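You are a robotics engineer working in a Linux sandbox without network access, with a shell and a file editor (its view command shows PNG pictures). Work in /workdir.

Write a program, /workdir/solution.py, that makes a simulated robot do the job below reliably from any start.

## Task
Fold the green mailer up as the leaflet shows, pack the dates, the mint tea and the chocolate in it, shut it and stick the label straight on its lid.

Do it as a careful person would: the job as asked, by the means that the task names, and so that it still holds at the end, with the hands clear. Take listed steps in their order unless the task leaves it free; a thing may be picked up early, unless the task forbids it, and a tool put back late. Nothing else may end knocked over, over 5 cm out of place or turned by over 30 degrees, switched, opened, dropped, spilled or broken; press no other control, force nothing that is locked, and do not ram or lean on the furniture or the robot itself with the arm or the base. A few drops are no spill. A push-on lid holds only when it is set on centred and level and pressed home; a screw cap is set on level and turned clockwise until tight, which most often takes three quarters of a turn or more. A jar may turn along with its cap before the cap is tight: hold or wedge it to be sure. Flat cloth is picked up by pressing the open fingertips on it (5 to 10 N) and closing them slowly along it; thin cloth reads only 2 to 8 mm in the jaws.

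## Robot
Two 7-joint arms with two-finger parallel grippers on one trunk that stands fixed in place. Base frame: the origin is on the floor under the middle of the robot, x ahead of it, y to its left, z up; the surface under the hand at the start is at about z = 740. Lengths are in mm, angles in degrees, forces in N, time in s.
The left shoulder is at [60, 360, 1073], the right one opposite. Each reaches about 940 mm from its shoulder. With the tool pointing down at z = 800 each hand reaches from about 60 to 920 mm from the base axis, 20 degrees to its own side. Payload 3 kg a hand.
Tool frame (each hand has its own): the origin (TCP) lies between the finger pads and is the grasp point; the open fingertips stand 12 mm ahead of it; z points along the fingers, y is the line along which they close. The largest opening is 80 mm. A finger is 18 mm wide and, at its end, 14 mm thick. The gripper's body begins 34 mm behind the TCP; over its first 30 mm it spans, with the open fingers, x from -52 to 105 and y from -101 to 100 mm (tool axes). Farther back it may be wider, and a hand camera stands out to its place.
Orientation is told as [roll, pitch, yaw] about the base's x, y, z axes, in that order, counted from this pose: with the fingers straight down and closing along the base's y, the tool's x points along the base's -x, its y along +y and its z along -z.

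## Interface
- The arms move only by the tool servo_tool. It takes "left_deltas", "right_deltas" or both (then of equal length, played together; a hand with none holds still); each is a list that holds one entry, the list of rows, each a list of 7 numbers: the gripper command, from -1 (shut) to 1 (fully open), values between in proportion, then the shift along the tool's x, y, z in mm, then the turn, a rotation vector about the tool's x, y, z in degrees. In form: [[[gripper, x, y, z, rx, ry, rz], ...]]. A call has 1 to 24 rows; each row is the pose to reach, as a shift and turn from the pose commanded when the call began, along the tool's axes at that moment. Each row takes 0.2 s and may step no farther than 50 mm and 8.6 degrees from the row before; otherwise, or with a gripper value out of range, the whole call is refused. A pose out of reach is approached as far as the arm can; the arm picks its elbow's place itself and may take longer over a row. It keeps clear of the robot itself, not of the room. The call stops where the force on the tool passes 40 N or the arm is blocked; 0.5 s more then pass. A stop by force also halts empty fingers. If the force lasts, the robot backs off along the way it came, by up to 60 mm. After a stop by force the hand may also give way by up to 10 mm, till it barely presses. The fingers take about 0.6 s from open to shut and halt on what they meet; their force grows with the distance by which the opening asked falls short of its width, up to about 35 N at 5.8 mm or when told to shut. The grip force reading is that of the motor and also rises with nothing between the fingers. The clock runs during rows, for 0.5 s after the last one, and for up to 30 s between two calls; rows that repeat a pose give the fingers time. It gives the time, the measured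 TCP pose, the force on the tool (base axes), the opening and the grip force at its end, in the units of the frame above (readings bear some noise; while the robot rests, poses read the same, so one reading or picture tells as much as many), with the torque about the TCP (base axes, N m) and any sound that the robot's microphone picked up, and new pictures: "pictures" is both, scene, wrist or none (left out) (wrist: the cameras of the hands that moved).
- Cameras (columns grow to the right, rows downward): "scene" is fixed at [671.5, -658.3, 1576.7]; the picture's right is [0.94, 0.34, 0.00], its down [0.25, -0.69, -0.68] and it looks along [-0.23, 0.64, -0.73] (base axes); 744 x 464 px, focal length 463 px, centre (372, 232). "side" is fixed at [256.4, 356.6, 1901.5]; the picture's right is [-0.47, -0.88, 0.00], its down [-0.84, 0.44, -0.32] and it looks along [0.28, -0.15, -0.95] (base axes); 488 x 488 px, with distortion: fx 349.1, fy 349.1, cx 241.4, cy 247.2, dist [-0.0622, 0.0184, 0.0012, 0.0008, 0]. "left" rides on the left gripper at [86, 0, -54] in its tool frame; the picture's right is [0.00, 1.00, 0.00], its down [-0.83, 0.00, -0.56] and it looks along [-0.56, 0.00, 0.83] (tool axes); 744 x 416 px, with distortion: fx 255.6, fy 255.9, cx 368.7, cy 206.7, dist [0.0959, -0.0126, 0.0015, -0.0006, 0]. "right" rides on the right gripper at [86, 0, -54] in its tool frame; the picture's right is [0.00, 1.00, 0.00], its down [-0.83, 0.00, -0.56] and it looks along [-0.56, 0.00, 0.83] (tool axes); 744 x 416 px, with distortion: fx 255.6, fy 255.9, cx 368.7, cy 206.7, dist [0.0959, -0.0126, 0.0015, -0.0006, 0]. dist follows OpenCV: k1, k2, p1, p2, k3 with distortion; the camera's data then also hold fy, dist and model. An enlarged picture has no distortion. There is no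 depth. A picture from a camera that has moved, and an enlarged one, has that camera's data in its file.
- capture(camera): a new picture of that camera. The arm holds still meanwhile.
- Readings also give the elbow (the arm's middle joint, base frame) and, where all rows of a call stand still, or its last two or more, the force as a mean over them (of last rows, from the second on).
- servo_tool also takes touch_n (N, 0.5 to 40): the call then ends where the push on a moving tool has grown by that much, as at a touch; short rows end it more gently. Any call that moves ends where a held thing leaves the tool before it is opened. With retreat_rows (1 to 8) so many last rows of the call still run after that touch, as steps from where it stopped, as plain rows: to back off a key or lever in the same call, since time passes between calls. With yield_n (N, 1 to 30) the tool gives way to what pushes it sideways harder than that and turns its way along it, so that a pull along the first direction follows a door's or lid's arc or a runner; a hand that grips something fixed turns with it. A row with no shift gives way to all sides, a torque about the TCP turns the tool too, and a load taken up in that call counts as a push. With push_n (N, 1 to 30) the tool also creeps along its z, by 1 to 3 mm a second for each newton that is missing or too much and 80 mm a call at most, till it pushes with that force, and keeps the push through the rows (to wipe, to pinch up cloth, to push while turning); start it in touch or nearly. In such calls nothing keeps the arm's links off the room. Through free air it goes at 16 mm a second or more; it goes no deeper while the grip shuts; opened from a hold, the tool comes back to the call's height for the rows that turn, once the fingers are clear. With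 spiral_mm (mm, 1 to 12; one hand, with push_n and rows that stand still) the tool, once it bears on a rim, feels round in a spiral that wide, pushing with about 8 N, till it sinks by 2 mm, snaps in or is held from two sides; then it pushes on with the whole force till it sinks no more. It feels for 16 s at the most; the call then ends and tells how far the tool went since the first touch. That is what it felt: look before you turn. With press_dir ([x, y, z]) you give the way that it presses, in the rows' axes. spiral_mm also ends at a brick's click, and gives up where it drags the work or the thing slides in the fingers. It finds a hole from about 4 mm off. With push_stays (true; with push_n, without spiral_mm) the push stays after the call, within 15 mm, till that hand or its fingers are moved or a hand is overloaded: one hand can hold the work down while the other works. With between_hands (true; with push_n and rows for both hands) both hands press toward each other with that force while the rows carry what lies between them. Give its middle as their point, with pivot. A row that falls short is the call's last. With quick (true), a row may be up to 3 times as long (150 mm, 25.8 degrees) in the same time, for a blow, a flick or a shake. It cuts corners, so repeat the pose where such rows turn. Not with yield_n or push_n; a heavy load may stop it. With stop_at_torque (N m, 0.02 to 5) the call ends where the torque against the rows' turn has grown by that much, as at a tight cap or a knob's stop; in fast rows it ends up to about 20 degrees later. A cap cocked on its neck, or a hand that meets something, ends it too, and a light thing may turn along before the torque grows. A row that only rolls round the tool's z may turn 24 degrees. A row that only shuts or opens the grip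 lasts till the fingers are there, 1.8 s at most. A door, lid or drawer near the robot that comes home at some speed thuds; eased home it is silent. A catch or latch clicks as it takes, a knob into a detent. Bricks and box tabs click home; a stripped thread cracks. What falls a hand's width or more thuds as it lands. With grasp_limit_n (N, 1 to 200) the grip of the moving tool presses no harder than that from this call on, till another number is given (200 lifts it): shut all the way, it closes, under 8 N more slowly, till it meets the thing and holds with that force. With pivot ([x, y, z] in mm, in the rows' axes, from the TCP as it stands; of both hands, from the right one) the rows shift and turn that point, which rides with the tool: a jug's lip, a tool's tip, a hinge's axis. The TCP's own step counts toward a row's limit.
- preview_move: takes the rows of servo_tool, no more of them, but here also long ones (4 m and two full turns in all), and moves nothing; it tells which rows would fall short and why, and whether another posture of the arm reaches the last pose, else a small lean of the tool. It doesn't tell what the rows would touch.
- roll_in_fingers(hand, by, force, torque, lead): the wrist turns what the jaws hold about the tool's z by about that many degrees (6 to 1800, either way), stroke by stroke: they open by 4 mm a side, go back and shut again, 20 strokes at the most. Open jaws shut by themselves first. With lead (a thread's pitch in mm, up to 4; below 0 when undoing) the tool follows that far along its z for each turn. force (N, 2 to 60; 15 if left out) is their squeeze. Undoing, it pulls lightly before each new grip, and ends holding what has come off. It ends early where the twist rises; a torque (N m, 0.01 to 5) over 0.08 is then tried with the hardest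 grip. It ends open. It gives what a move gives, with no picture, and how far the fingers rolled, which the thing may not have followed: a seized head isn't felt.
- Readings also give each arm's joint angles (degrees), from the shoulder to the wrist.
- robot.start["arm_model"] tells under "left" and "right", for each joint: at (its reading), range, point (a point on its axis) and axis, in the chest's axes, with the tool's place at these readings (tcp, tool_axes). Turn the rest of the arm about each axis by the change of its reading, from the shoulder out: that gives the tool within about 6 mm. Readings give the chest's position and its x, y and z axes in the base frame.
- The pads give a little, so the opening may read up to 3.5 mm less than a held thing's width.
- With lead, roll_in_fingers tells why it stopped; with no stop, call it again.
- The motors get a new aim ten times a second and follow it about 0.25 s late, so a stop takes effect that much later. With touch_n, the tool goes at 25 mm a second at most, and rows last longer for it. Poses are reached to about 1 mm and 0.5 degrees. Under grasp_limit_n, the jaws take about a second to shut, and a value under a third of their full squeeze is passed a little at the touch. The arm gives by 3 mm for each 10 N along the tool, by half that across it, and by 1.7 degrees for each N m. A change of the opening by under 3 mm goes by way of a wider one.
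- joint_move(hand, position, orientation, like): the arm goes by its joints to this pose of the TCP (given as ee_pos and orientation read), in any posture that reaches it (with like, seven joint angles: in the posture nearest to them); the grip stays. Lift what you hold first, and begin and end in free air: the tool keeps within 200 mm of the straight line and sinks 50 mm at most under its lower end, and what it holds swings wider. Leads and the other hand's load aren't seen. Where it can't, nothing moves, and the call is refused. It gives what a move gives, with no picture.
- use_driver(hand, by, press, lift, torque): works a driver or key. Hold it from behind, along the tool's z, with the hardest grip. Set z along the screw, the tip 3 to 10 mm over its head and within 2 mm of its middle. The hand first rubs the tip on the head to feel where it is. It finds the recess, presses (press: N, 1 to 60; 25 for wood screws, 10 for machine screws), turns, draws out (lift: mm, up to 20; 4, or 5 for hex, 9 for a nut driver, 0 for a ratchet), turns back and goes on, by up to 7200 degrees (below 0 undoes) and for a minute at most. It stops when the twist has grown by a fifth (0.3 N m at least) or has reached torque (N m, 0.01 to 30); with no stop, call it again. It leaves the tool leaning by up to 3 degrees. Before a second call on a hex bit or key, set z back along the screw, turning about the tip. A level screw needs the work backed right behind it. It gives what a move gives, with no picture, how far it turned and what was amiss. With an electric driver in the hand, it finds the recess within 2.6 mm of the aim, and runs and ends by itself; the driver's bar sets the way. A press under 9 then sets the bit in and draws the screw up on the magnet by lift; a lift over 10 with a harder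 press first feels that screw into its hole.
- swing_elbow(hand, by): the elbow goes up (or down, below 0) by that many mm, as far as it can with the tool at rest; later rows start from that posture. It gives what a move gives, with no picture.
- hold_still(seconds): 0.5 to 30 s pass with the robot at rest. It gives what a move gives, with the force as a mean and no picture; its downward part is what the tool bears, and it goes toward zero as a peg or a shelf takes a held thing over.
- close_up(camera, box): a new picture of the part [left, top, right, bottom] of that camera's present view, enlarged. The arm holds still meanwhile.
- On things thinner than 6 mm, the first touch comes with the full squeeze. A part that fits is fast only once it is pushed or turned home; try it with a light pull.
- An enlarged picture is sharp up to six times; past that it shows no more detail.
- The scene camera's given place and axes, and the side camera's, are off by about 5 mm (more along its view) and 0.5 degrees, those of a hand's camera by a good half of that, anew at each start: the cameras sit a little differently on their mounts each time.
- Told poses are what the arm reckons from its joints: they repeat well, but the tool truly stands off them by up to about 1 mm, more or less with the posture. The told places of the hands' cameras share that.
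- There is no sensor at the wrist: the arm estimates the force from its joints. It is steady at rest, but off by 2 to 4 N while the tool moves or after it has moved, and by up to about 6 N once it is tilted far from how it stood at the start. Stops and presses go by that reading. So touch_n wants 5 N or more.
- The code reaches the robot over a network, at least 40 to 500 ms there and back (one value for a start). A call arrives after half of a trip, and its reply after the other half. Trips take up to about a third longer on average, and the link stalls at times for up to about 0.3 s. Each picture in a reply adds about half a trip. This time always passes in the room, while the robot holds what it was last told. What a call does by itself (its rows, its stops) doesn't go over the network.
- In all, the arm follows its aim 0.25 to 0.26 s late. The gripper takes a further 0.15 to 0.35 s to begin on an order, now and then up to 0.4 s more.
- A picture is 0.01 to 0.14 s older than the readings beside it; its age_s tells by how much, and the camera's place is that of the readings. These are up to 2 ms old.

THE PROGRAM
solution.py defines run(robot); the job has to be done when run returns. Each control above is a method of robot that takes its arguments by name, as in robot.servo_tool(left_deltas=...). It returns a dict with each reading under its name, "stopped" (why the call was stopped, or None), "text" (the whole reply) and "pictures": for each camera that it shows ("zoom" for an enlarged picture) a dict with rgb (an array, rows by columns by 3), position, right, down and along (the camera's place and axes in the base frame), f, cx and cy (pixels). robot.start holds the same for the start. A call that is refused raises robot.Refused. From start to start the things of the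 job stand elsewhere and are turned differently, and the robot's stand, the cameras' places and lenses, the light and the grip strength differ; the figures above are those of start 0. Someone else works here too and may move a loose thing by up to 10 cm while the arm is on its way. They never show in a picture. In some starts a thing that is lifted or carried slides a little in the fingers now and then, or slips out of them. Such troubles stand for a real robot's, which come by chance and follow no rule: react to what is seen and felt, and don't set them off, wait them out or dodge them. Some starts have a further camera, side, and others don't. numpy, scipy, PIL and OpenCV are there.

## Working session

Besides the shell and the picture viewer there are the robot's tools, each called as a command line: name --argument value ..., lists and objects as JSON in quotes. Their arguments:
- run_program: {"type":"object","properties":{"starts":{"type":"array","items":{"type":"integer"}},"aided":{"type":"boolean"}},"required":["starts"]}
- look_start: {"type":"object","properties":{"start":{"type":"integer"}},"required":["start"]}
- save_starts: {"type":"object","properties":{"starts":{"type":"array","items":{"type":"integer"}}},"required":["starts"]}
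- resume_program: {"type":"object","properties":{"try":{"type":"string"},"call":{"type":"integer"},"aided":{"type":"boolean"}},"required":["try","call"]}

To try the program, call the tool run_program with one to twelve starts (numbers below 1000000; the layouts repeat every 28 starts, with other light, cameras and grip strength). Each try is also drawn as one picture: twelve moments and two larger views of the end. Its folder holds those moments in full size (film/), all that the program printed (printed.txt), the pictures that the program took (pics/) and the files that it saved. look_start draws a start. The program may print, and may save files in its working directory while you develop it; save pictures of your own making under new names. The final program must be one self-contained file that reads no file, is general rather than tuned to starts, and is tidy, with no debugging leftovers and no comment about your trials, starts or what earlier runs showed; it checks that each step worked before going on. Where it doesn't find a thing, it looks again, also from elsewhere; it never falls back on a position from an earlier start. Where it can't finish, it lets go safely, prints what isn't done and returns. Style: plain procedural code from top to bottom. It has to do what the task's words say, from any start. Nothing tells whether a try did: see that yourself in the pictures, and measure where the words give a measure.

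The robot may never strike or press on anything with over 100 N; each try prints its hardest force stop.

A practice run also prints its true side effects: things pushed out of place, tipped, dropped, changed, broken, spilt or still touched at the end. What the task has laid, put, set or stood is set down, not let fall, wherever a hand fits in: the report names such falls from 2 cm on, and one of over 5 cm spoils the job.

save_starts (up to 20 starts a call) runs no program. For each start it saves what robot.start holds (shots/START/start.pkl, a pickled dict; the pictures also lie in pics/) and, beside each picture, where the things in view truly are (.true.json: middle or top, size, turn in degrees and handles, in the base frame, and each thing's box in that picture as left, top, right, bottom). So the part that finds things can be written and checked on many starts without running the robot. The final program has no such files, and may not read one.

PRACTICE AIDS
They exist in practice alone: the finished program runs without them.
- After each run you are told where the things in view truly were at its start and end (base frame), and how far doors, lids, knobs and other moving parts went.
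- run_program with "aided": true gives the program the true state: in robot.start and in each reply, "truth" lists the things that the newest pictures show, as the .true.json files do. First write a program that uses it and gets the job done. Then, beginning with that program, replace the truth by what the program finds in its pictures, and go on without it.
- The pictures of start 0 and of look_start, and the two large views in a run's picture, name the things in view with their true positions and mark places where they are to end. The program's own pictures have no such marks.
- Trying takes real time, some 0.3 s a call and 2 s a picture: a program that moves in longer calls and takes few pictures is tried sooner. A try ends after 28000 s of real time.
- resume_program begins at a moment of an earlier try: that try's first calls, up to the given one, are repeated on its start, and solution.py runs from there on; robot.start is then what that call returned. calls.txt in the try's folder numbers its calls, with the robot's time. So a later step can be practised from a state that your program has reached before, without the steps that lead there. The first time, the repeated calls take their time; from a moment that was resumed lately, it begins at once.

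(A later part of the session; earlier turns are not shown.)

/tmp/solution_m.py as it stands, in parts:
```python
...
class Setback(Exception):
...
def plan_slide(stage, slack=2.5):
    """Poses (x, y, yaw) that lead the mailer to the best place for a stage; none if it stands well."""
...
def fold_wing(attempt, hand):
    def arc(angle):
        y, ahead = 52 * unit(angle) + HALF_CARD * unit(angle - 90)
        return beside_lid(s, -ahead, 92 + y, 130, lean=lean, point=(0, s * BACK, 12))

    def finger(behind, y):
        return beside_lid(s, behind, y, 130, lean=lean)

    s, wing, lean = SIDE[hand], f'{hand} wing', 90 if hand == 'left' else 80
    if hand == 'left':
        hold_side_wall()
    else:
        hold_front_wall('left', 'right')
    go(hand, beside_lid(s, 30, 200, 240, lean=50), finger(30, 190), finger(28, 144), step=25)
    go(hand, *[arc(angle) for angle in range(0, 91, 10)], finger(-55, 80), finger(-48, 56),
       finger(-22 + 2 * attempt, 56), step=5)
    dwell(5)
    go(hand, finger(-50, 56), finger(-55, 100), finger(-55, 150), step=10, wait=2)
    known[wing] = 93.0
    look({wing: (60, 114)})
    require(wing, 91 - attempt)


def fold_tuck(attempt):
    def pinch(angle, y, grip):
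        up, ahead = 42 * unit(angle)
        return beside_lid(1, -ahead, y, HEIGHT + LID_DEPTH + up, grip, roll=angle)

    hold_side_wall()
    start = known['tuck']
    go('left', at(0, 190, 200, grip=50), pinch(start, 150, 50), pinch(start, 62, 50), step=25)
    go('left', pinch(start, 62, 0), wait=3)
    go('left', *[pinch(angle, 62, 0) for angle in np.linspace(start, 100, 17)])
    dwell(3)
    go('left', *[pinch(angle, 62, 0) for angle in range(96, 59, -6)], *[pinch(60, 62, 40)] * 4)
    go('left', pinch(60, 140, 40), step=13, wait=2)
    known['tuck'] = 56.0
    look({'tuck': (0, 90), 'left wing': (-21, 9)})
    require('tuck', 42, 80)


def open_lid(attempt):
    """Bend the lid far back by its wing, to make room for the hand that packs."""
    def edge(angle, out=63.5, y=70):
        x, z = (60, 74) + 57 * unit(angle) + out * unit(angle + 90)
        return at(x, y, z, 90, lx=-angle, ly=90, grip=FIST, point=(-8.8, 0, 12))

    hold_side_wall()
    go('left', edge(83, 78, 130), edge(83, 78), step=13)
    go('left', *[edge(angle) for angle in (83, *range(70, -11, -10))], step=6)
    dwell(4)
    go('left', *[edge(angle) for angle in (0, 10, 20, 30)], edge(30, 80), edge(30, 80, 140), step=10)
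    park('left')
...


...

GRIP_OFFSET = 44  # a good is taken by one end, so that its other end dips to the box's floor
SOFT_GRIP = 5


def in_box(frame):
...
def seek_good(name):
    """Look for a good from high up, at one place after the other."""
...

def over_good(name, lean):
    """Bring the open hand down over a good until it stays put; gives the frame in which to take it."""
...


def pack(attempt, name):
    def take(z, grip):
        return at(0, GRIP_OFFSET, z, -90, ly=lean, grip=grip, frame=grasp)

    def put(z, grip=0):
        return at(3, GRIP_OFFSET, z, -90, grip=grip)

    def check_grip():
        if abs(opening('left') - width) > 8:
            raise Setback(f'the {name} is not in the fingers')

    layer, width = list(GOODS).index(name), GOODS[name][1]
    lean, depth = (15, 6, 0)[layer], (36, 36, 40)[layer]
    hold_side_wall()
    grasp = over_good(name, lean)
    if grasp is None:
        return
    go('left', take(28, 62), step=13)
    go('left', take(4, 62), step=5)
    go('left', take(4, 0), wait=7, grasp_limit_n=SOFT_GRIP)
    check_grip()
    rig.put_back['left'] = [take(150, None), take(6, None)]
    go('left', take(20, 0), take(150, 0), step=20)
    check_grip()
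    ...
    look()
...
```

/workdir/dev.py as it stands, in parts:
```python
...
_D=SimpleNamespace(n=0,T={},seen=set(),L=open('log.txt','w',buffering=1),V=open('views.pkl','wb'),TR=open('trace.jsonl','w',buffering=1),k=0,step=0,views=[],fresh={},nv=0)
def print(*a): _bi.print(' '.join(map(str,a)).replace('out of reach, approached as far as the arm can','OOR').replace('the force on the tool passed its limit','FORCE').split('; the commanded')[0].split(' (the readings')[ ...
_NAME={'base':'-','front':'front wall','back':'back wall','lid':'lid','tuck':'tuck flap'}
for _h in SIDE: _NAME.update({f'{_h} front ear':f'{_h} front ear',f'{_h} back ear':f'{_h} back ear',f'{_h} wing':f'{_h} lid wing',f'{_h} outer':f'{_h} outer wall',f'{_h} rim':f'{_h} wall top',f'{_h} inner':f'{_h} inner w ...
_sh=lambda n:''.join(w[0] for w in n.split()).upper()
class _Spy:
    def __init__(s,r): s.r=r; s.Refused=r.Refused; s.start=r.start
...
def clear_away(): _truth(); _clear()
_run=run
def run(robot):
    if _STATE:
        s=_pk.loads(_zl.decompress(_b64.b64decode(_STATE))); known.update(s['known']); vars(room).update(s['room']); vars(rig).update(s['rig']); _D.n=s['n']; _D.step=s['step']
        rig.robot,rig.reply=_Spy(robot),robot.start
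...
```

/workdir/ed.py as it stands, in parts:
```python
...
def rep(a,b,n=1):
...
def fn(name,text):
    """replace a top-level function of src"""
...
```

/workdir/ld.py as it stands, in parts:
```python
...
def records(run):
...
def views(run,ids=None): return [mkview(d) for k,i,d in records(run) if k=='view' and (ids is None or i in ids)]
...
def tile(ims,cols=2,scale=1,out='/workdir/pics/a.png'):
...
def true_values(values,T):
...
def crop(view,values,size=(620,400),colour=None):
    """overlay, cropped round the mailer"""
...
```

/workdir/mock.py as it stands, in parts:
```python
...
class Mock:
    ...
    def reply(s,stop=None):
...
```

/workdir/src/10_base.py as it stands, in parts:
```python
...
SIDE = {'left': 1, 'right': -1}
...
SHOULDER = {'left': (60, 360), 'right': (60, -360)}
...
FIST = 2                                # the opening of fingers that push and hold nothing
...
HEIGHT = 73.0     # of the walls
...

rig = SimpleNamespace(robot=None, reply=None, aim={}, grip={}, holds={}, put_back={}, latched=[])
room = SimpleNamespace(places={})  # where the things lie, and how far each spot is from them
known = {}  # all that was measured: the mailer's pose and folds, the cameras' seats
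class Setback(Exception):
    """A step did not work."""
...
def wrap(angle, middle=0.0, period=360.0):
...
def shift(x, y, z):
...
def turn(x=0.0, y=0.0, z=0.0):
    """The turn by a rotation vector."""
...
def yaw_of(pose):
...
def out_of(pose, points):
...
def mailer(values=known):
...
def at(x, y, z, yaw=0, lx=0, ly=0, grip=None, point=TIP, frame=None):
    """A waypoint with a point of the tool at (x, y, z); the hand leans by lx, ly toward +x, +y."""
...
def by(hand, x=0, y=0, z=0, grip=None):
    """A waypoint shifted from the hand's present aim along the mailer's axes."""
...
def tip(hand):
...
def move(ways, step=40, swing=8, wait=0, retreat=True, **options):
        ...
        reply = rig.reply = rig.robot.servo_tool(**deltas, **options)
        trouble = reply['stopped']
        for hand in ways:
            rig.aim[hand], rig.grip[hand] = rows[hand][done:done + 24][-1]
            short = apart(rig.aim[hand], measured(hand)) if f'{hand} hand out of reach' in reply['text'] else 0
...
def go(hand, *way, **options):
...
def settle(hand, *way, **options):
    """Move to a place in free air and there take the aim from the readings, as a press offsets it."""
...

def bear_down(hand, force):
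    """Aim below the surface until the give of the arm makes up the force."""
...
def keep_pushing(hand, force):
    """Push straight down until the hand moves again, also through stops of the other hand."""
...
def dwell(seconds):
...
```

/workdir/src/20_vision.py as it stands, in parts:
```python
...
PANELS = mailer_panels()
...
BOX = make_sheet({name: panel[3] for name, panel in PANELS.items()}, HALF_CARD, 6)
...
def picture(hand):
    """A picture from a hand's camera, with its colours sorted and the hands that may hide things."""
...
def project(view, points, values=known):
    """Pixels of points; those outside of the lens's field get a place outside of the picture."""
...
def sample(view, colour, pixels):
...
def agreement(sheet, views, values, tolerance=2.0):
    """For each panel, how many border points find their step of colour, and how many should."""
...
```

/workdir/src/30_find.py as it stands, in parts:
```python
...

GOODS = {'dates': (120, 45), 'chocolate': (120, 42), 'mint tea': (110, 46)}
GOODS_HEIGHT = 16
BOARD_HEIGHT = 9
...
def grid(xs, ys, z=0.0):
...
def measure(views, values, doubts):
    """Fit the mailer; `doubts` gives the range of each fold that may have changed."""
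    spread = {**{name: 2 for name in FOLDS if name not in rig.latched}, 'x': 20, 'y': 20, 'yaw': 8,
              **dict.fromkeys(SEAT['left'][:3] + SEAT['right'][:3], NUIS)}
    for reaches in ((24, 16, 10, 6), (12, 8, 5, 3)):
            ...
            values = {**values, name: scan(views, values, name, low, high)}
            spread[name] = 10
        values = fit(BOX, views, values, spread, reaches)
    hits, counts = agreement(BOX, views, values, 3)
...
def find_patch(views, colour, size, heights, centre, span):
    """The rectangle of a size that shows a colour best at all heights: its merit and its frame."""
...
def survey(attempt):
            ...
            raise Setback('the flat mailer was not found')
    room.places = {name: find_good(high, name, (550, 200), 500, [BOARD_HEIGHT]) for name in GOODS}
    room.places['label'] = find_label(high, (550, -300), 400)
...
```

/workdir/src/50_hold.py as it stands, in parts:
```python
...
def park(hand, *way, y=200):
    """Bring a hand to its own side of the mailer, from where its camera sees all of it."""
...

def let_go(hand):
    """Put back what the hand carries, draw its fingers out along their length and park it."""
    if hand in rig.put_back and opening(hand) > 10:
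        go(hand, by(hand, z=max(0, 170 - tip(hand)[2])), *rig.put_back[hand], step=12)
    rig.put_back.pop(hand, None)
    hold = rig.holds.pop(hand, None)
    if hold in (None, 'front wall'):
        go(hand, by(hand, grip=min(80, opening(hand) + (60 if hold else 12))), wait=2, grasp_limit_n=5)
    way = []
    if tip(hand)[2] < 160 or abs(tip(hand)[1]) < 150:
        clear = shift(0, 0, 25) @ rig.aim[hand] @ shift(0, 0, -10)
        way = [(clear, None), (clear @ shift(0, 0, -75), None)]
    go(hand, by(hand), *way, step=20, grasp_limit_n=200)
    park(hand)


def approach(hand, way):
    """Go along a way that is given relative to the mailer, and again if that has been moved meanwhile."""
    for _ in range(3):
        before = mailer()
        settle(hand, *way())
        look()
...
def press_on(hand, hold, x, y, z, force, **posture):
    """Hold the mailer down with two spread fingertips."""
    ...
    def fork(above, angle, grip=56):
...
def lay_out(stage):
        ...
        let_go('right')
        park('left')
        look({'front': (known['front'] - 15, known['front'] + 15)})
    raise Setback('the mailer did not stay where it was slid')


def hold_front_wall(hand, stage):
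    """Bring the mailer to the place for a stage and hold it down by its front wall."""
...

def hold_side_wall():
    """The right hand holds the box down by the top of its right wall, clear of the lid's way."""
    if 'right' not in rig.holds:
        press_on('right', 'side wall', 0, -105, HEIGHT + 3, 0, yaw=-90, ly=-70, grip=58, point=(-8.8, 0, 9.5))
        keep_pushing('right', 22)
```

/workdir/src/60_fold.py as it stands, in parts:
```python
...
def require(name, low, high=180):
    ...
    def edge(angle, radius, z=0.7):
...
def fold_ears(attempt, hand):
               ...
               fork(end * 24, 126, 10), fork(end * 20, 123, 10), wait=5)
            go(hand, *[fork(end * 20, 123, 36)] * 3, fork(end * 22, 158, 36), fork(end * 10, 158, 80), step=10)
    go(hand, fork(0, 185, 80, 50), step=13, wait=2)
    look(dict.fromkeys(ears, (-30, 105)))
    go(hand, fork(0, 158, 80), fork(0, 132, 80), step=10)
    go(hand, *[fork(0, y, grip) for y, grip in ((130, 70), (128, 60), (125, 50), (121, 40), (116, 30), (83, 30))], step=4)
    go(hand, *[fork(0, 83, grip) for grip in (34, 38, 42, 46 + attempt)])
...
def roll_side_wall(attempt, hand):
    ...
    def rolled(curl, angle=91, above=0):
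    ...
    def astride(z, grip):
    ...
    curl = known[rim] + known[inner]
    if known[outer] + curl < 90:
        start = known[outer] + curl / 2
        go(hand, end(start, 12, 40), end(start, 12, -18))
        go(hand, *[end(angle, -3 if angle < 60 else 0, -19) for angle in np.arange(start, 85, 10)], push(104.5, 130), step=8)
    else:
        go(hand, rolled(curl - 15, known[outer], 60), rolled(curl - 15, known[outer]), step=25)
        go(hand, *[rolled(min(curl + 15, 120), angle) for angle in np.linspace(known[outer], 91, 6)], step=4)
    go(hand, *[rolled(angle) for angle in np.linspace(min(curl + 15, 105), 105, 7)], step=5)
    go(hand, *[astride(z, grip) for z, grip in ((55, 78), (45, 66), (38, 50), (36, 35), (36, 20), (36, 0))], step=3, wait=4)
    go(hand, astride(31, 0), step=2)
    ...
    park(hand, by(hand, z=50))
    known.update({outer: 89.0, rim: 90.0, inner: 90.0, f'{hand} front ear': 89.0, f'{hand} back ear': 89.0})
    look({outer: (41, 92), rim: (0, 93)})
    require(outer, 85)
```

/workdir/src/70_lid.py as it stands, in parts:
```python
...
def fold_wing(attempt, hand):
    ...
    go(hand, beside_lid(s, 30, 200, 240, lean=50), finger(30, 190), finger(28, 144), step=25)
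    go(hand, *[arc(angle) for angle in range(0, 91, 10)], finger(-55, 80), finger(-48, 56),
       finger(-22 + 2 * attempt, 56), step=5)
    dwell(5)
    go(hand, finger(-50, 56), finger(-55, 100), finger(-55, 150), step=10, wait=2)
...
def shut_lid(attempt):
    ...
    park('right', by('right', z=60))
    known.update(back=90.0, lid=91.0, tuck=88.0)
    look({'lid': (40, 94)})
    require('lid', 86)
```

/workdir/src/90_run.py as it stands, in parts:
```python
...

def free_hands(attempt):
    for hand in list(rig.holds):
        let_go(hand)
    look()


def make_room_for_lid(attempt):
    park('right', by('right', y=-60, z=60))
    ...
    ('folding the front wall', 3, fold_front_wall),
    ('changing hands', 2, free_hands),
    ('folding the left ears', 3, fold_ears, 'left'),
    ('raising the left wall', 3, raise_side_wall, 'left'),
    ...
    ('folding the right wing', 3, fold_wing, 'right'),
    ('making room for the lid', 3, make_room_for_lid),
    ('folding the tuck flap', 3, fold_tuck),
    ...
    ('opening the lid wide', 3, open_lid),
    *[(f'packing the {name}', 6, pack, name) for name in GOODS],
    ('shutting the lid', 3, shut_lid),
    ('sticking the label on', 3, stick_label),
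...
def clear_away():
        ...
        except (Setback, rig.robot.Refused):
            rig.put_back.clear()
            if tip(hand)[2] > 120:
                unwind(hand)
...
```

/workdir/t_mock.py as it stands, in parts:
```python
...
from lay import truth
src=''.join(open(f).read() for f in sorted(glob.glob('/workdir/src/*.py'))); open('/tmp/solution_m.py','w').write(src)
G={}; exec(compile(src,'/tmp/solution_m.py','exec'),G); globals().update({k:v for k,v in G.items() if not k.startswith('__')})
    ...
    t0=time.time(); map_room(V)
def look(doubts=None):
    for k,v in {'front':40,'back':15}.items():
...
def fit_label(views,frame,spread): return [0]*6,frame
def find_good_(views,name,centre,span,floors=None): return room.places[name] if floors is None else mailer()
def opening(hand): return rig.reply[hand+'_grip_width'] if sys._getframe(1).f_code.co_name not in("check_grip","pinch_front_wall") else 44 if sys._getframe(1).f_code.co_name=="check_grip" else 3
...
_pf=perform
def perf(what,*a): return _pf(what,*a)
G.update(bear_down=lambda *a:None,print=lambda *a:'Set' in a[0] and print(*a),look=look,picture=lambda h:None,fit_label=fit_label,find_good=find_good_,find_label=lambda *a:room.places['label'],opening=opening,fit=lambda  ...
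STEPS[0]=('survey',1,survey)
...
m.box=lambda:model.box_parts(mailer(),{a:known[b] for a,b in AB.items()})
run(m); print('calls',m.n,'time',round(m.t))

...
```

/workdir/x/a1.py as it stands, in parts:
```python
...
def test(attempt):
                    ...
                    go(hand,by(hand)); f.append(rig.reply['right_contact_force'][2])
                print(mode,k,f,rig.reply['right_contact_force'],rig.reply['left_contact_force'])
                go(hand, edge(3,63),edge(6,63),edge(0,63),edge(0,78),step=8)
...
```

```bash
cd /workdir && python3 - <<'E'
import sys; sys.path.insert(0,'/workdir')
from ed import *
rep("SEAT['right'][:3], NUIS)}","SEAT['right'][:3], 0.7)}")
rep("put_back={}, latched=[])","carried=None, latched=[], heard='')")
rep("""        trouble = reply['stopped']
""","""        trouble = reply['stopped']
        rig.heard += str(reply.get('heard') or '')
""")
rep('''def bear_down(hand, force):''','''def feel(hand, waypoint, step=2):
    """Move toward a waypoint until the hand touches something."""
    with suppress(Setback):
        go(hand, waypoint, step=step, touch_n=7, retreat=False)


def bear_down(hand, force):''')
rep("""fork(end * 10, 158, 80), step=10)
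    go(hand, fork(0, 185, 80, 50), step=13, wait=2)
    look(dict.fromkeys(ears, (-30, 105)))
""","""fork(end * 10, 158, 80), step=10)
            known[ear] = 27.0
    go(hand, fork(0, 185, 80, 50), step=13, wait=2)
    look()
""")
rep("""    if known[outer] + curl < 90:
        start""","""    if known[outer] >= 85:
        go(hand, astride(120, 78), astride(60, 78), step=20)
    elif known[outer] + curl < 90:
        start""")
rep("""push(104.5, 130), step=8)
    else:""","""push(104.5, 130), step=8)
        go(hand, *[rolled(angle) for angle in np.linspace(curl + 15, 105, 7)], step=5)
    else:""")
rep("""    go(hand, *[rolled(angle) for angle in np.linspace(min(curl + 15, 105), 105, 7)], step=5)
""","""        go(hand, *[rolled(angle) for angle in np.linspace(min(curl + 15, 105), 105, 7)], step=5)
""")
rep("""    known.update({outer: 89.0, rim: 90.0, inner: 90.0, f'{hand} front ear': 89.0, f'{hand} back ear': 89.0})
    look({outer: (41, 92), rim: (0, 93)})
    require(outer, 85)
""","""    home = dict.fromkeys((outer, rim, inner, f'{hand} front ear', f'{hand} back ear'), 90.0)
    known.update(home)
    look({outer: (41, 92), rim: (0, 93)})
    require(outer, 85)
    if 'click' not in rig.heard and attempt < 2:
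        raise Setback('the tab did not click home')
    known.update(home)
    rig.latched, rig.heard = rig.latched + list(home), ''
""")
fn('let_go','''
def let_go(hand):
    """Put back what the hand carries, draw its fingers out along their length and park it."""
    if hand == 'left' and rig.carried:
        width, above, down = rig.carried
        if abs(opening(hand) - width) < 8:
            go(hand, by(hand, z=max(0, CARRY_HEIGHT - tip(hand)[2])), above, step=13)
            feel(hand, down, step=5)
        rig.carried = None
    hold = rig.holds.pop(hand, None)
    if hold in (None, 'front wall'):
        go(hand, by(hand, grip=min(80, opening(hand) + (60 if hold else 12))), wait=2, grasp_limit_n=SOFT_GRIP)
    way = []
    if tip(hand)[2] < 160 or abs(tip(hand)[1]) < 150:
        clear = shift(0, 0, 25) @ rig.aim[hand] @ shift(0, 0, -10)
        way = [(clear, None), (clear @ shift(0, 0, -75), None)]
    go(hand, by(hand), *way, step=20, grasp_limit_n=200)
    park(hand)
''')
fn('hold_side_wall','''
def hold_side_wall():
    """The right hand holds the box down by the top of its right wall, clear of the lid's way."""
    if 'right' in rig.holds:
        return
    if plan_slide('lid'):
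        hold_front_wall('left', 'lid')
        let_go('left')
    press_on('right', 'side wall', 0, -105, HEIGHT + 3, 0, yaw=-90, ly=-70, grip=58, point=(-8.8, 0, 9.5))
    keep_pushing('right', 22)
    look()
''')
rep("""       finger(-22 + 2 * attempt, 56), step=5)
    dwell(5)
    go(hand, finger(-50, 56), finger(-55, 100), finger(-55, 150), step=10, wait=2)
""","""       finger(-21 - s + 2 * min(attempt, 2), 56), step=5)
    dwell(5)
    go(hand, finger(-50, 56), finger(-55, 100), finger(-55, 150), step=10)
    park(hand, by(hand, y=s * 50, z=60))
""")
rep("""    go('left', pinch(60, 140, 40), step=13, wait=2)
""","""    go('left', pinch(60, 140, 40), step=13)
    park('left', by('left', y=60))
""")
rep("""    go('left', edge(83, 78, 130), edge(83, 78), step=13)
""","""    go('left', edge(83, 78, 150), step=25)
    go('left', edge(83, 78), step=13)
""")
rep("GOODS = {'dates': (120, 45), 'chocolate': (120, 42), 'mint tea': (110, 46)}","GOODS = {'dates': (120, 45), 'mint tea': (110, 46), 'chocolate': (120, 42)}")
fn('find_good','''
def find_good(views, name, centre, span, floor=BOARD_HEIGHT):
    """The frame under the middle of a good, with x along it, or None."""
    merit, frame = find_patch(views, name, GOODS[name], (floor, floor + GOODS_HEIGHT), centre, span)
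    return frame if merit > 0.4 else None
''')
rep("(550, 200), 500, [BOARD_HEIGHT])","(550, 200), 500)")
rep("""GRIP_OFFSET = 44  # a good is taken by one end, so that its other end dips to the box's floor
SOFT_GRIP = 5
""","""GRIP_INSET = 16  # a good is taken this near to one end, so that its other end can dip to the box's floor
CARRY_HEIGHT = 135
SOFT_GRIP = 5
""")
fn('over_good','''
def over_good(name):
    """Bring the open hand down over a good until it stays put; gives its frame, with y toward the robot."""
    frame = room.places[name]
    for height in (130, 55, 55, 55, 55, 55):
        x, y, z = frame[:3, 3]
        bearing = np.degrees(np.arctan2(y - SHOULDER['left'][1], x - SHOULDER['left'][0]))
        grasp = shift(x, y, z) @ turn(z=wrap(yaw_of(frame), bearing - 30, 180) + 90)
        way = [at(0, 25, up, -90, grip=80, frame=grasp) for up in (190, height)]
        near = np.linalg.norm(rig.aim['left'][:2, 3] - (x, y)) < 90
        settle('left', *(way[1:] if near else [by('left', z=max(0, 190 - tip('left')[2])), *way]))
        view = picture('left')
        found = find_good([view], name, (x, y), 130)
        frame = room.places[name] = seek_good(name) if found is None else found
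        if in_box(frame):
            return None, view
        if height < 100 and np.linalg.norm(frame[:2, 3] - (x, y)) < 8 and found is not None:
            return shift(*frame[:3, 3]) @ turn(z=wrap(yaw_of(frame) + 90, yaw_of(grasp), 180)), view
    raise Setback(f'the {name} does not stay put')


def hemmed_in(view, name, grasp, y):
    """Whether another good lies where the fingers would go down beside this one."""
    xs = np.outer((-1, 1), GOODS[name][1] / 2 + np.arange(4, 24, 1.5))
    pixels = [project(view, out_of(grasp, grid(xs, y + np.arange(-12, 13, 2), z))) for z in (0, GOODS_HEIGHT)]
    return any(np.minimum(*[sample(view, other, layer) for layer in pixels]).mean() > 0.02
               for other in GOODS if other != name)


def take_good(name, lean):
    """Grip a good by its near end, after pushing that out from between its neighbours if need be."""
    def finger(y, z, grip, ly=lean):
        return at(0, y, z, -90, ly=ly, grip=grip, frame=grasp)

    length, width = GOODS[name]
    y = length / 2 - GRIP_INSET
    grasp, view = over_good(name)
    if grasp is None:
        return
    push = next((push for push in range(0, 51, 10) if not hemmed_in(view, name, grasp, y + push)), 50)
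    if push:
        go('left', finger(-length / 2 - 20, 50, FIST, 12), finger(-length / 2 - 20, 20, FIST, 12), step=13)
        go('left', finger(-length / 2 - 20, 4, FIST, 12), finger(push - length / 2 - 6, 4, FIST, 12), step=5, touch_n=9)
        go('left', finger(push - length / 2 - 15, 4, FIST, 12), finger(push - length / 2 - 15, 55, FIST, 12), step=13)
        grasp, view = over_good(name)
        if hemmed_in(view, name, grasp, y):
            raise Setback(f'there is no room for the fingers beside the {name}')
    go('left', finger(y, 24, width + 12), step=13, wait=2)
    feel('left', finger(y, 0 if push else -BOARD_HEIGHT, None))
    floor = tip('left')[2] - BOARD_HEIGHT
    if floor > 6:
        raise Setback(f'the fingers met something beside the {name}')
    z = 4 if floor > -4 else 4 - BOARD_HEIGHT
    go('left', finger(y, z, None), finger(y, z, 0), wait=7, grasp_limit_n=SOFT_GRIP)
    rig.carried = width, finger(y, CARRY_HEIGHT - BOARD_HEIGHT, None), finger(y, z, None)
    check_grip(name)
    go('left', finger(y, 20, 0), rig.carried[1], step=20)
    check_grip(name)


def check_grip(name):
    if abs(opening('left') - GOODS[name][1]) > 8:
        raise Setback(f'the {name} is not in the fingers')
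''')
fn('pack','''
def pack(attempt, name):
    """Lay a good on the stack in the box; the hand's body comes to just above the walls."""
    def put(z, grip=0):
        return at(3, length / 2 - GRIP_INSET, z, -90, grip=grip)

    layer, (length, width) = list(GOODS).index(name), GOODS[name]
    take_good(name, (15, 6, 0)[layer])
    if rig.carried:
        go('left', at(-10, 170, CARRY_HEIGHT, -90), step=25)
        approach('left', lambda: [put(CARRY_HEIGHT)], step=20)
        check_grip(name)
        go('left', put(100), step=13)
        go('left', put((36, 36, 40)[layer]), step=5, touch_n=12)
        check_grip(name)
        rig.carried, room.places[name] = None, mailer()
        go('left', by('left', grip=width + 7), wait=5)
        go('left', put(100, None), step=8, grasp_limit_n=200)
    settle('left', by('left', z=50), at(-5, 0, 190, -90, ly=-10, grip=80))
    frame = find_good([picture('left')], name, mailer()[:2, 3], 110, 3 + GOODS_HEIGHT * layer)
    if frame is None or not in_box(frame):
        raise Setback(f'the {name} is not in the box')
''')
rep("""def approach(hand, way):""","""def approach(hand, way, **options):""")
rep("settle(hand, *way())","settle(hand, *way(), **options)")
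rep("""    park('left')
    let_go('right')
    hold_side_wall()
    look()
    go('left', at(20""","""    park('left')
    hold_side_wall()
    go('left', at(20""")
fn('make_room_for_lid','')
rep("('making room for the lid', 3, make_room_for_lid),","('changing hands', 2, free_hands),")
rep("""    *[(f'packing""","""    ('changing hands', 2, free_hands),
    *[(f'packing""")
rep("            rig.put_back.clear()\n","            rig.carried = None\n")
rep("vars(rig).update(s['rig']); _D.n=s['n']; _D.step=s['step']","vars(rig).update(s['rig']); _D.n=s['n']; _D.step=s['step']; _PATCH()")
rep("_run=run\n","_run=run; _PATCH=lambda:None\n")
E
python3 - <<'E'
s=open('/workdir/t_mock.py').read()
s=s.replace("def look(doubts=None):","def look(doubts=None,thorough=0):").replace("floors=None): return room.places[name] if floors is None else mailer()","floor=None): return room.places[name] if floor is None else mailer()")
s=s.replace("G.update(bear_down","G.update(hemmed_in=lambda v,n,g,y:n=='mint tea' and y<70 and sys._getframe(1).f_code.co_name!='take_good',feel=lambda h,w,step=2:go(h,(shift(0,0,max(0,762-w[0][2,3]))@w[0],w[1])),bear_down").replace("def perf(what,*a): return","def perf(what,*a): rig.heard='click'; return")
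open('/workdir/t_mock.py','w').write(s)
E
(python3 t_mock.py 5 > /tmp/a.txt 2>&1 & python3 t_mock.py 2 > /tmp/b.txt 2>&1; wait); cat /tmp/a.txt /tmp/b.txt
```

```text
left 470,30,0 | right 470,160,0 | lid 470,30,0 | lid 470,30,0 | Setback in packing the dates: touch
Setback in packing the dates: touch
Setback in packing the dates: touch
Setback in packing the dates: touch
Setback in packing the dates: touch
Setback in packing the dates: touch
calls 268 time 763
   raise_front_wall arms l5b l7 9.3 902/877
   fold_ears box cam LLW l 0.1 983
   roll_side_wall arms body blk 8.0 1077
   roll_side_wall box blk L l 3.8 1082
   fold_ears box cam RLW r 0.1 983
   roll_side_wall arms blk body 8.0 1077
   roll_side_wall box blk L r 3.8 1082
   fold_tuck box body RLW l -9.0 1135/848
   fold_tuck box tip+ RLW r 4.7 1135/850
   fold_tuck box blk LLW l -2.1 1139
wing 530,30,0 | walls 530,20,-20 | left 530,30,0 | right 530,160,0 | lid 530,40,0 | lid 530,40,0 | Setback in packing the dates: touch
Setback in packing the dates: touch
Setback in packing the dates: touch
Setback in packing the dates: touch
Setback in packing the dates: touch
Setback in packing the dates: touch
calls 294 time 821
   raise_front_wall arms l5b l7 11.3 902/877
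   fold_ears box cam LLW l 0.1 983
   roll_side_wall arms body blk 8.0 1077
   roll_side_wall box blk L l 3.8 1082
   fold_ears box cam RLW r 0.1 983
   roll_side_wall arms blk body 8.0 1077
   roll_side_wall box blk L r 3.8 1082
   fold_tuck box body RLW l 1.0 1135/848
   fold_tuck box tip+ RLW r 4.7 1135/850
   fold_tuck box blk LLW l -2.1 1139
```

```bash
cd /workdir && sed -i 's/^run(m); print/_st=m.servo_tool; m.servo_tool=lambda touch_n=0,**k:_st(**k)\nrun(m); print/' t_mock.py && python3 t_mock.py 5 2>&1 | tail -n +10 && sed -i "s/    if _STATE:/    if _STATE and robot.start['clock']>5:/" dev.py && cat > x/p68.py <<'E'
def _PATCH():
    rig.latched=[f'{h} {n}' for h in SIDE for n in('outer','rim','inner','front ear','back ear')]; known.update(dict.fromkeys(rig.latched,90.0),base=0.0)
E
python3 mk.py from=068_start5:15 add=x/p68.py tries=3
```

```text
   fold_tuck box tip+ RLW r 4.7 1135/850
   fold_tuck box blk LLW l -2.1 1139
   pack box body L l -12.0 1266
   shut_lid box tip- LLW l 0.9 1306
   stick_label limit right j4 4.0 1365/1344
   stick_label arms body cam 15.3 1372
resume 068_start5 call 233
```

```bash
cd /workdir && python3 - <<'E'
import json
for l in open('/workdir/runs/068_start5/trace.jsonl'):
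    d=json.loads(l)
    if 333<d['n']<347: print(d['n'],d['left_contact_force'],d['left_ft_torque'])
from ed import *
rep("""    ('changing hands', 2, free_hands),
    *[(f'packing""","""    *[(f'packing""")
rep("""    ('shutting the lid', 3, shut_lid),""","""    ('changing hands', 2, free_hands),
    ('shutting the lid', 3, shut_lid),""")
rep("""    park('left')
    hold_side_wall()
    go('left', at(20""","""    hold_side_wall()
    go('left', at(20""")
fn('free_hands','''
def free_hands(attempt):
    for hand in sorted(SIDE, key=lambda hand: hand in rig.holds):
        let_go(hand)
    look()
''')
rep("step=5, touch_n=12)","step=5, touch_n=15)")
E
python3 mk.py from=068_start5:15 add=x/p68.py tries=3
```

```text
334 [2.5, 0.0, 0.4] [0.23, -0.05, 0.19]
335 [2.3, 0.3, 0.2] [-0.01, -0.02, 0.02]
336 [1.6, -0.1, 0.7] [0.18, -0.15, 0.17]
337 [0.6, -0.6, -1.8] [0.07, -0.39, -0.07]
338 [0.0, 0.2, -0.8] [0.18, -0.22, -0.12]
339 [1.0, 1.0, -0.6] [0.11, -0.07, 0.05]
342 [1.5, 1.4, -1.7] [-0.06, -0.2, 0.29]
343 [3.1, 1.9, 1.2] [-0.18, 0.03, 0.23]
344 [1.1, 1.5, 0.8] [-0.06, -0.27, 0.23]
345 [2.0, 1.1, -2.7] [-0.01, -0.16, -0.01]
346 [2.0, 0.2, -2.8] [0.1, -0.14, 0.09]
resume 068_start5 call 233
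```

```bash
cd /workdir && python3 - <<'E'
from ed import *
rep("""    take_good(name, (15, 6, 0)[layer])""","""    hold_side_wall()
    take_good(name, (15, 6, 0)[layer])""")
E
python3 mk.py from=068_start5:15 add=x/p68.py tries=3
```

```text
resume 068_start5 call 233
```

resume_program --try "068_start5" --call 233 --aided true

```text
start 5: the program ran to its end; ended at 1224 s after 287 calls; force stops 0; side effects: none; picture: runs/069_start5/film.png
truly, at the start (base frame, mm): green mailer middle [445.0, 16.0, 741.0], turned -88.0 degrees; dates middle [592.0, 603.0, 757.0], turned -13.0 degrees; green mailer inside top [449.0, 16.0, 743.0], turned -88.0 degrees; mint tea middle [573.0, 520.0, 757.0], turned -13.0 degrees; chocolate middle [553.0, 438.0, 757.0], turned -13.0 degrees; label middle [482.0, -319.0, 815.0], turned -104.0 degrees; green mailer back wall middle [533.0, 19.0, 741.0], turned to -0.0 degrees (shut 90.0, open 0.0); green mailer lid middle [619.0, 22.0, 741.0], turned to -0.0 degrees (shut 90.0, open 0.0); green mailer right back ear middle [535.0, -104.0, 741.0], turned to 0.0 degrees (shut 90.0, open 0.0); green mailer right lid wing middle [622.0, -97.0, 741.0], turned to 0.0 degrees (shut 90.0, open 0.0); green mailer left back ear middle [527.0, 142.0, 741.0], turned to 0.0 degrees (shut 90.0, open 0.0); green mailer right outer wall middle [449.0, -124.0, 741.0], turned to -0.0 degrees (shut 90.0, open 0.0); green mailer left lid wing middle [614.0, 141.0, 741.0], turned to 0.0 degrees (shut 90.0, open 0.0); green mailer front wall middle [357.0, 13.0, 741.0], turned to -0.0 degrees (shut 90.0, open 0.0); green mailer left outer wall middle [440.0, 156.0, 741.0], turned to -0.0 degrees (shut 90.0, open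 0.0); green mailer tuck flap middle [702.0, 25.0, 741.0], turned to -0.0 degrees (shut 90.0, open 0.0)
truly, at the end (base frame, mm): green mailer middle [475.0, 29.0, 741.0], turned -91.0 degrees; dates middle [479.0, 32.0, 751.0], turned -92.0 degrees; green mailer inside top [479.0, 29.0, 743.0], turned -91.0 degrees; mint tea middle [480.0, 31.0, 767.0], turned -91.0 degrees; chocolate middle [477.0, 29.0, 783.0], turned -92.0 degrees; label middle [482.0, -319.0, 815.0], turned -104.0 degrees; green mailer right wall top middle [473.0, -71.0, 814.0], turned to 92.7 degrees (shut 90.0, open 0.0); green mailer left wall top middle [477.0, 129.0, 815.0], turned to 85.9 degrees (shut 90.0, open 0.0); green mailer right outer wall middle [472.0, -74.0, 778.0], turned to 89.6 degrees (shut 90.0, open 0.0); green mailer left outer wall middle [477.0, 133.0, 778.0], turned to 89.6 degrees (shut 90.0, open 0.0); green mailer right front ear middle [442.0, -70.0, 778.0], turned to 89.4 degrees (shut 90.0, open 0.0); green mailer left front ear middle [446.0, 130.0, 778.0], turned to 89.4 degrees (shut 90.0, open 0.0); green mailer right lid wing middle [476.0, -60.0, 786.0], turned to 96.6 degrees (shut 90.0, open 0.0); green mailer left lid wing middle [479.0, 119.0, 786.0], turned to 95.0 degrees (shut 90.0, open 0.0); green mailer left inner wall middle [477.0, 126.0, 779.0], turned to 93.5 degrees (shut 90.0, open 0.0); green mailer right inner wall middle [473.0, -67.0, 779.0], turned to 86.7 degrees (shut 90.0, open 0.0)
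truly, parts that move: green mailer back wall turns from 90 (shut) to 0 (open) degrees: -0 at the start, -0 to 91.8 on the way, 90.7 at the end; green mailer lid turns from 90 (shut) to 0 (open) degrees: -0 at the start, -93.2 to 92 on the way, 91.6 at the end; green mailer right back ear turns from 90 (shut) to 0 (open) degrees: 0 at the start, -11.1 to 150.3 on the way, 89.5 at the end; green mailer right lid wing turns from 90 (shut) to 0 (open) degrees: 0 at the start, 0 to 163.3 on the way, 96.6 at the end; green mailer left back ear turns from 90 (shut) to 0 (open) degrees: 0 at the start, -11.1 to 145.7 on the way, 89.5 at the end; green mailer right outer wall turns from 90 (shut) to 0 (open) degrees: -0 at the start, -0 to 90.4 on the way, 89.6 at the end; green mailer left lid wing turns from 90 (shut) to 0 (open) degrees: 0 at the start, -2.4 to 162.5 on the way, 95 at the end; green mailer front wall turns from 90 (shut) to 0 (open) degrees: -0 at the start, -0 to 88.7 on the way, 86.6 at the end
```

```bash
cd /workdir && ./lg.sh 069
```

```text
== 069_start5
#15 [233] t=570 folding the right wing
  [241] v1 q.99(196) (475,161,1) err(-0.3,0.9,-0.1) RW=87/88
Setback in folding the right wing: the right wing stands at 87 degrees
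  T F=87 B=83 LFE=89 LBE=89 LO=90 LR=88 LI=92 RBE=89 RW=88 RO=90 RR=89 RI=91
  [268] v9 q.99(200) (476,161,1) err(-0.3,0.9,-0.2) RW=96/97
  T L=-7 RFE=89 RW=97
#16 [269] t=659 changing hands
  T L=-1
#17 [278] t=673 folding the tuck flap
  [286] v15 q.91(201) (476,161,1) err(-0.5,0.5,-0.3) tilt1 F=94/89
  [316] v23 q.98(310) (473,30,-0) err(0.9,-0.1,-0.2) T=54 LW=-1/1
  T L=2 T=55
#18 [317] t=752 folding the left wing
  [326] v25 q.98(308) (473,30,-0) err(0.2,-0.4,-0.4) LW=97/96 RI=90/85
  T L=-1 LW=96 RR=94 RI=85
#19 [327] t=784 opening the lid wide
  [336] v27 q.98(338) (474,29,-1) err(0.5,0.3,-0.4) L=-55/-56 RI=90/85
  T L=-56
#20 [337] t=811 packing the dates
  ![343] ['pack:1261', 'take_good:1237', 'feel:209'] stopped in row 13 (left hand): the force on the tool changed by as much as was asked
  [349] v31 q.87(173) (476,30,-1) err(1.6,0.6,-0.3) RI=90/85
#21 [356] t=855 packing the mint tea
  ![364] ['pack:1261', 'take_good:1237', 'feel:209'] stopped in row 15 (left hand): the force on the tool changed by as much as was asked
  [370] v37 q.86(168) (475,29,-1) err(1.3,0.5,-0.3) RI=90/85
#22 [377] t=900 packing the chocolate
  ![383] ['pack:1261', 'take_good:1237', 'feel:209'] stopped in row 14 (left hand): the force on the tool changed by as much as was asked
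  [389] v42 q.84(162) (475,29,-1) err(1.0,0.3,-0.3) RI=90/85
#23 [396] t=942 changing hands
  [403] v45 q.98(467) (474,27,-1) err(-0.3,0.3,-0.4) RI=90/85
#24 [404] t=958 shutting the lid
  [407] v47 q.98(371) (475,27,-1) err(0.7,0.0,-0.3) RI=90/85
  [413] v49 q.98(337) (475,27,-1) err(0.6,0.1,-0.2) RI=90/85
  [420] v51 q.93(221) (473,28,-1) err(-1.1,1.0,-0.4) L=14/14 RI=90/85
  [434] v53 q.85(385) (474,28,-1) err(0.1,0.8,-0.4) L=75 RI=90/86
Setback in shutting the lid: the lid stands at 75 degrees
  T B=91 L=92 T=88
  [443] v55 q.87(395) (474,28,-1) err(0.1,0.9,-0.4) RI=90/86
  [446] v57 q.92(374) (476,28,-1) err(1.7,0.7,-0.4) L=81/92 T=93/88 RI=90/86
  [452] v59 q.94(400) (475,28,-1) err(0.7,0.6,-0.3) L=85/92
  [459] v61 q.56(27 L T RW)>.56(27 L T RW) (473,29,-1) err(-2.0,0.9,-0.2) L=26/92
  [473] v63 q.86(390) (474,29,-1) err(-0.1,0.6,-0.4) L=76
Setback in shutting the lid: the lid stands at 76 degrees
  [485] v67 q.89(349 RW) (476,28,-1) err(1.8,0.2,-0.4) L=80/92 T=93/88
  [491] v69 q.93(370) (475,28,-1) err(0.7,0.2,-0.3) L=85/92
  [498] v71 q.51(7 L T RW)>.53(12 L T RW) (473,30,-1) err(-2.3,0.9,-0.2) L=17/92
  [512] v73 q.85(395) (475,30,-1) err(-0.5,0.7,-0.3) L=76
Setback in shutting the lid: the lid stands at 76 degrees
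GAVE UP
END t= 1223.4
```

```bash
cd /workdir && python3 - <<'E'
exec(open('/workdir/ld.py').read())
R=records('069_start5'); L={i:d for k,i,d in R if k=='look'}
d=L[53]; rig.latched=d['latched']; known.update(d['after']); tv=true_values(known,d['truth']); tv.update(dict.fromkeys(rig.latched,90.),lid=91.6,back=90.7,tuck=88)
print({k:round(v) for k,v in known.items() if k in PANELS and k not in rig.latched})
vs=views('069_start5',[52,53])
tile([crop(v,tv) for v in vs]+[crop(v,known) for v in vs],2)
E
```

```text
{'base': 0, 'front': 88, 'back': 100, 'lid': 75, 'tuck': 100, 'left wing': 94, 'right wing': 97}
```

View /workdir/pics/a.png

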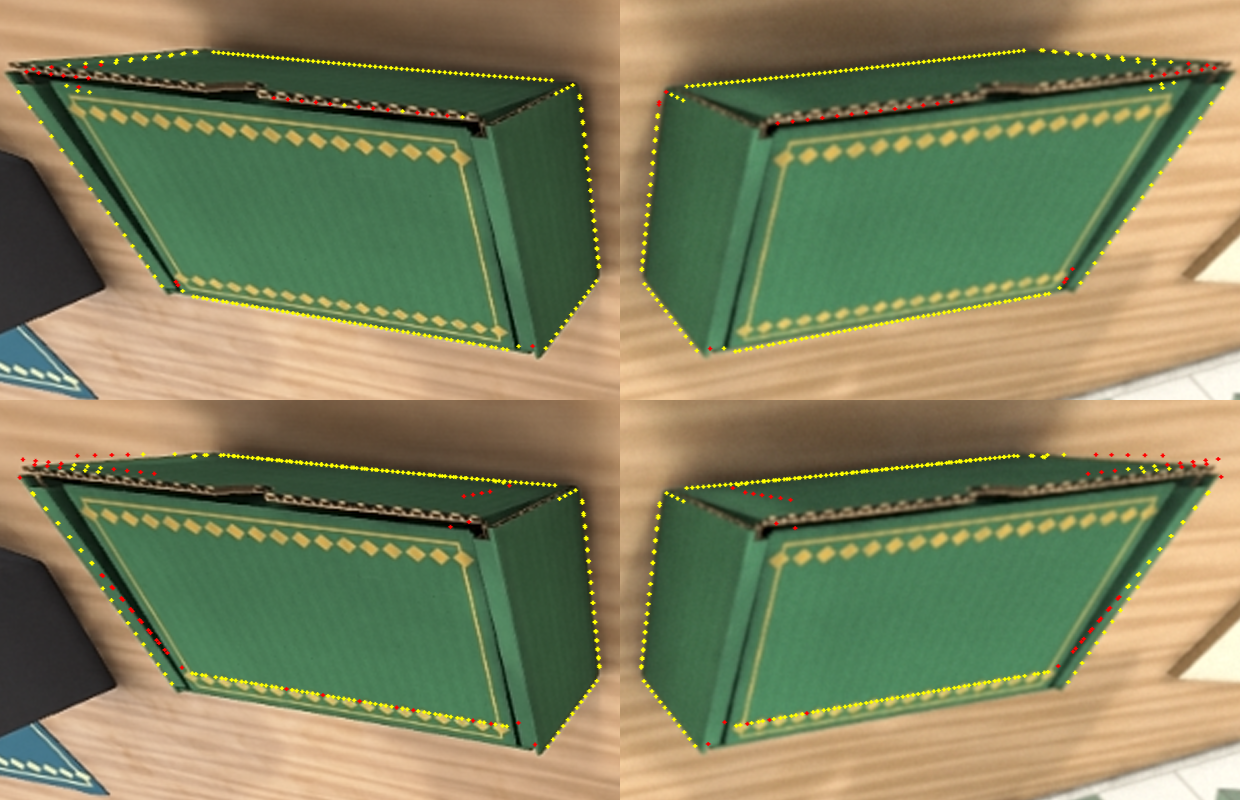

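```bash
cd /workdir && python3 - <<'E'
exec(open('/workdir/ld.py').read())
R=records('069_start5'); L={i:d for k,i,d in R if k=='look'}
d=L[53]; rig.latched=d['latched']; known.update(d['after']); tv=true_values(known,d['truth']); tv.update(dict.fromkeys(rig.latched,90.),lid=91.6,back=90.7,tuck=88)
vs=views('069_start5',[52,53])
for tol in (5,3,2):
  print(tol,[(a,)+tuple(int(x.sum()) for x in agreement(BOX,vs,{**tv,'lid':a},tol)) for a in range(64,95,3)])
E
```

```text
5 [(64, 283, 414), (67, 286, 419), (70, 284, 424), (73, 315, 463), (76, 324, 465), (79, 345, 465), (82, 412, 462), (85, 450, 480), (88, 559, 603), (91, 469, 487), (94, 466, 478)]
3 [(64, 271, 414), (67, 273, 419), (70, 269, 424), (73, 274, 463), (76, 280, 465), (79, 289, 465), (82, 300, 462), (85, 392, 480), (88, 484, 603), (91, 432, 487), (94, 428, 478)]
2 [(64, 231, 414), (67, 231, 419), (70, 230, 424), (73, 225, 463), (76, 228, 465), (79, 236, 465), (82, 243, 462), (85, 313, 480), (88, 439, 603), (91, 387, 487), (94, 385, 478)]
```

```bash
cd /workdir && python3 - <<'E'
from ed import *
rep("            spread[name] = 10\n","            spread[name] = np.clip(high - low, 0.01, 10)\n")
rep("""    known.update(back=90.0, lid=91.0, tuck=88.0)
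    look({'lid': (40, 94)})
    require('lid', 86)
""","""    known.update(lid=91.0, tuck=88.0)
    look({'back': (90, 90), 'lid': (40, 94)})
    require('lid', 86)
    known.update(lid=91.0, tuck=88.0)
    rig.latched += ['back', 'tuck', 'left wing', 'right wing']
""")
E
python3 - <<'E'
exec(open('/workdir/ld.py').read())
R=records('069_start5'); L={i:d for k,i,d in R if k=='look'}
for i in (53,55,57,63,73):
  for extra in ([],['back', 'tuck', 'left wing', 'right wing']):
    d=L[i]; rig.latched=d['latched']+extra; known.update(L[53]['before']); known.update(back=90,lid=91,tuck=88)
    vs={v.hand:v for v in views('069_start5',[i-1,i])}; picture=lambda h:vs[h]
    r=measure(list(vs.values()),known,{'lid':(79,94)} if extra else {'back':(90,90),'lid':(40,94)}); tv=true_values(known,d['truth'])
    print(i,round(r.quality,2),{k:round(float(r.values[k]),1) for k in('front','back','lid','tuck')},[round(float(r.values[k]-tv[k]),1) for k in('x','y','yaw')])
E
python3 tr.py 069_start5 234 268 -a | grep fold_wing | cut -c1-200
```

```text
53 0.91 {'front': 86.6, 'back': 90.0, 'lid': 85.8, 'tuck': 88.7} [0.2, 0.9, -0.4]
53 0.92 {'front': 86.5, 'back': 90.0, 'lid': 86.5, 'tuck': 88.0} [0.1, 0.8, -0.4]
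55 0.91 {'front': 86.6, 'back': 90.0, 'lid': 85.8, 'tuck': 88.7} [0.3, 0.9, -0.4]
55 0.92 {'front': 86.5, 'back': 90.0, 'lid': 86.6, 'tuck': 88.0} [0.2, 0.8, -0.4]
57 0.94 {'front': 86.7, 'back': 90.0, 'lid': 85.1, 'tuck': 89.1} [-0.1, 0.4, -0.3]
57 0.95 {'front': 86.8, 'back': 90.0, 'lid': 85.5, 'tuck': 88.0} [-0.2, 0.5, -0.3]
63 0.9 {'front': 86.1, 'back': 90.0, 'lid': 86.0, 'tuck': 88.6} [0.0, 0.6, -0.4]
63 0.93 {'front': 86.1, 'back': 90.0, 'lid': 86.6, 'tuck': 88.0} [-0.1, 0.6, -0.4]
73 0.9 {'front': 86.1, 'back': 90.0, 'lid': 86.0, 'tuck': 88.4} [-0.4, 0.7, -0.3]
73 0.93 {'front': 86.1, 'back': 90.0, 'lid': 86.5, 'tuck': 88.0} [-0.5, 0.7, -0.3]
234 fold_wing:1119 box(475,160,1) L(-55,59,51)g3 F(1,-1,19) R(82,-144,130)g3 F(2,-8,-1) RLW=4 LFE=89 FW=87 LWT=89 LIW=90 LOW=90 LBE=89 RWT=90 RBE=89 BW=88
235 fold_wing:1120 box(475,160,1,z2,t2) L(-55,59,51)g3 F(-0,1,18) R(7,-87,132)g3 F(3,-13,-1) RLW=113 FW=89 LWT=88 LIW=91 LBE=90 RWT=89 RIW=90 ROW=90
236 fold_wing:1120 box(476,160,1) L(-55,59,51)g3 F(2,1,18) R(32,-56,132)g3 F(-2,-6,-1) RLW=150 FW=87 LIW=92 LBE=89 L=-4
238 fold_wing:1123 box(475,160,1) L(-55,59,51)g3 F(-2,2,19) R(-1,-150,133)g3 F(0,-7,1) RLW=88 RIW=91
261 fold_wing:1119 L(-54,61,52)g3 F(-1,0,18) R(93,-143,126)g1 F(1,-8,1)
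262 fold_wing:1120 L(-54,61,52)g3 F(-1,1,19) R(18,-84,137)g1 F(2,-6,1) RLW=111
263 fold_wing:1120 box(476,160,1) L(-54,61,52)g3 F(0,-1,17) R(46,-54,132)g1 F(-3,-5,0) RLW=163 FW=87 L=-8
265 fold_wing:1123 L(-54,61,52)g3 F(-1,2,17) R(10,-149,138)g1 RLW=97
```

```bash
cd /workdir && python3 - <<'E'
from ed import *
rep("""finger(-55, 80), finger(-48, 56),
       finger(-21 - s + 2 * min(attempt, 2), 56), step=5)
""","""finger(-55, 80), finger(-48, 56), step=5)
    known.update(back=83.0, lid=1.0)  # the last push leans the back wall as far as its ears let it
    go(hand, finger(-22 + 2 * min(attempt, 2), 56), step=5)
""")
rep("require('lid', 86)","require('lid', 81)",2)
E
grep -n "require('lid'" src/*.py; python3 mk.py tries=3
```

```text
src/70_lid.py:72:    require('lid', -90, -48)
src/70_lid.py:221:    require('lid', 81)
src/80_label.py:82:    require('lid', 81)
```

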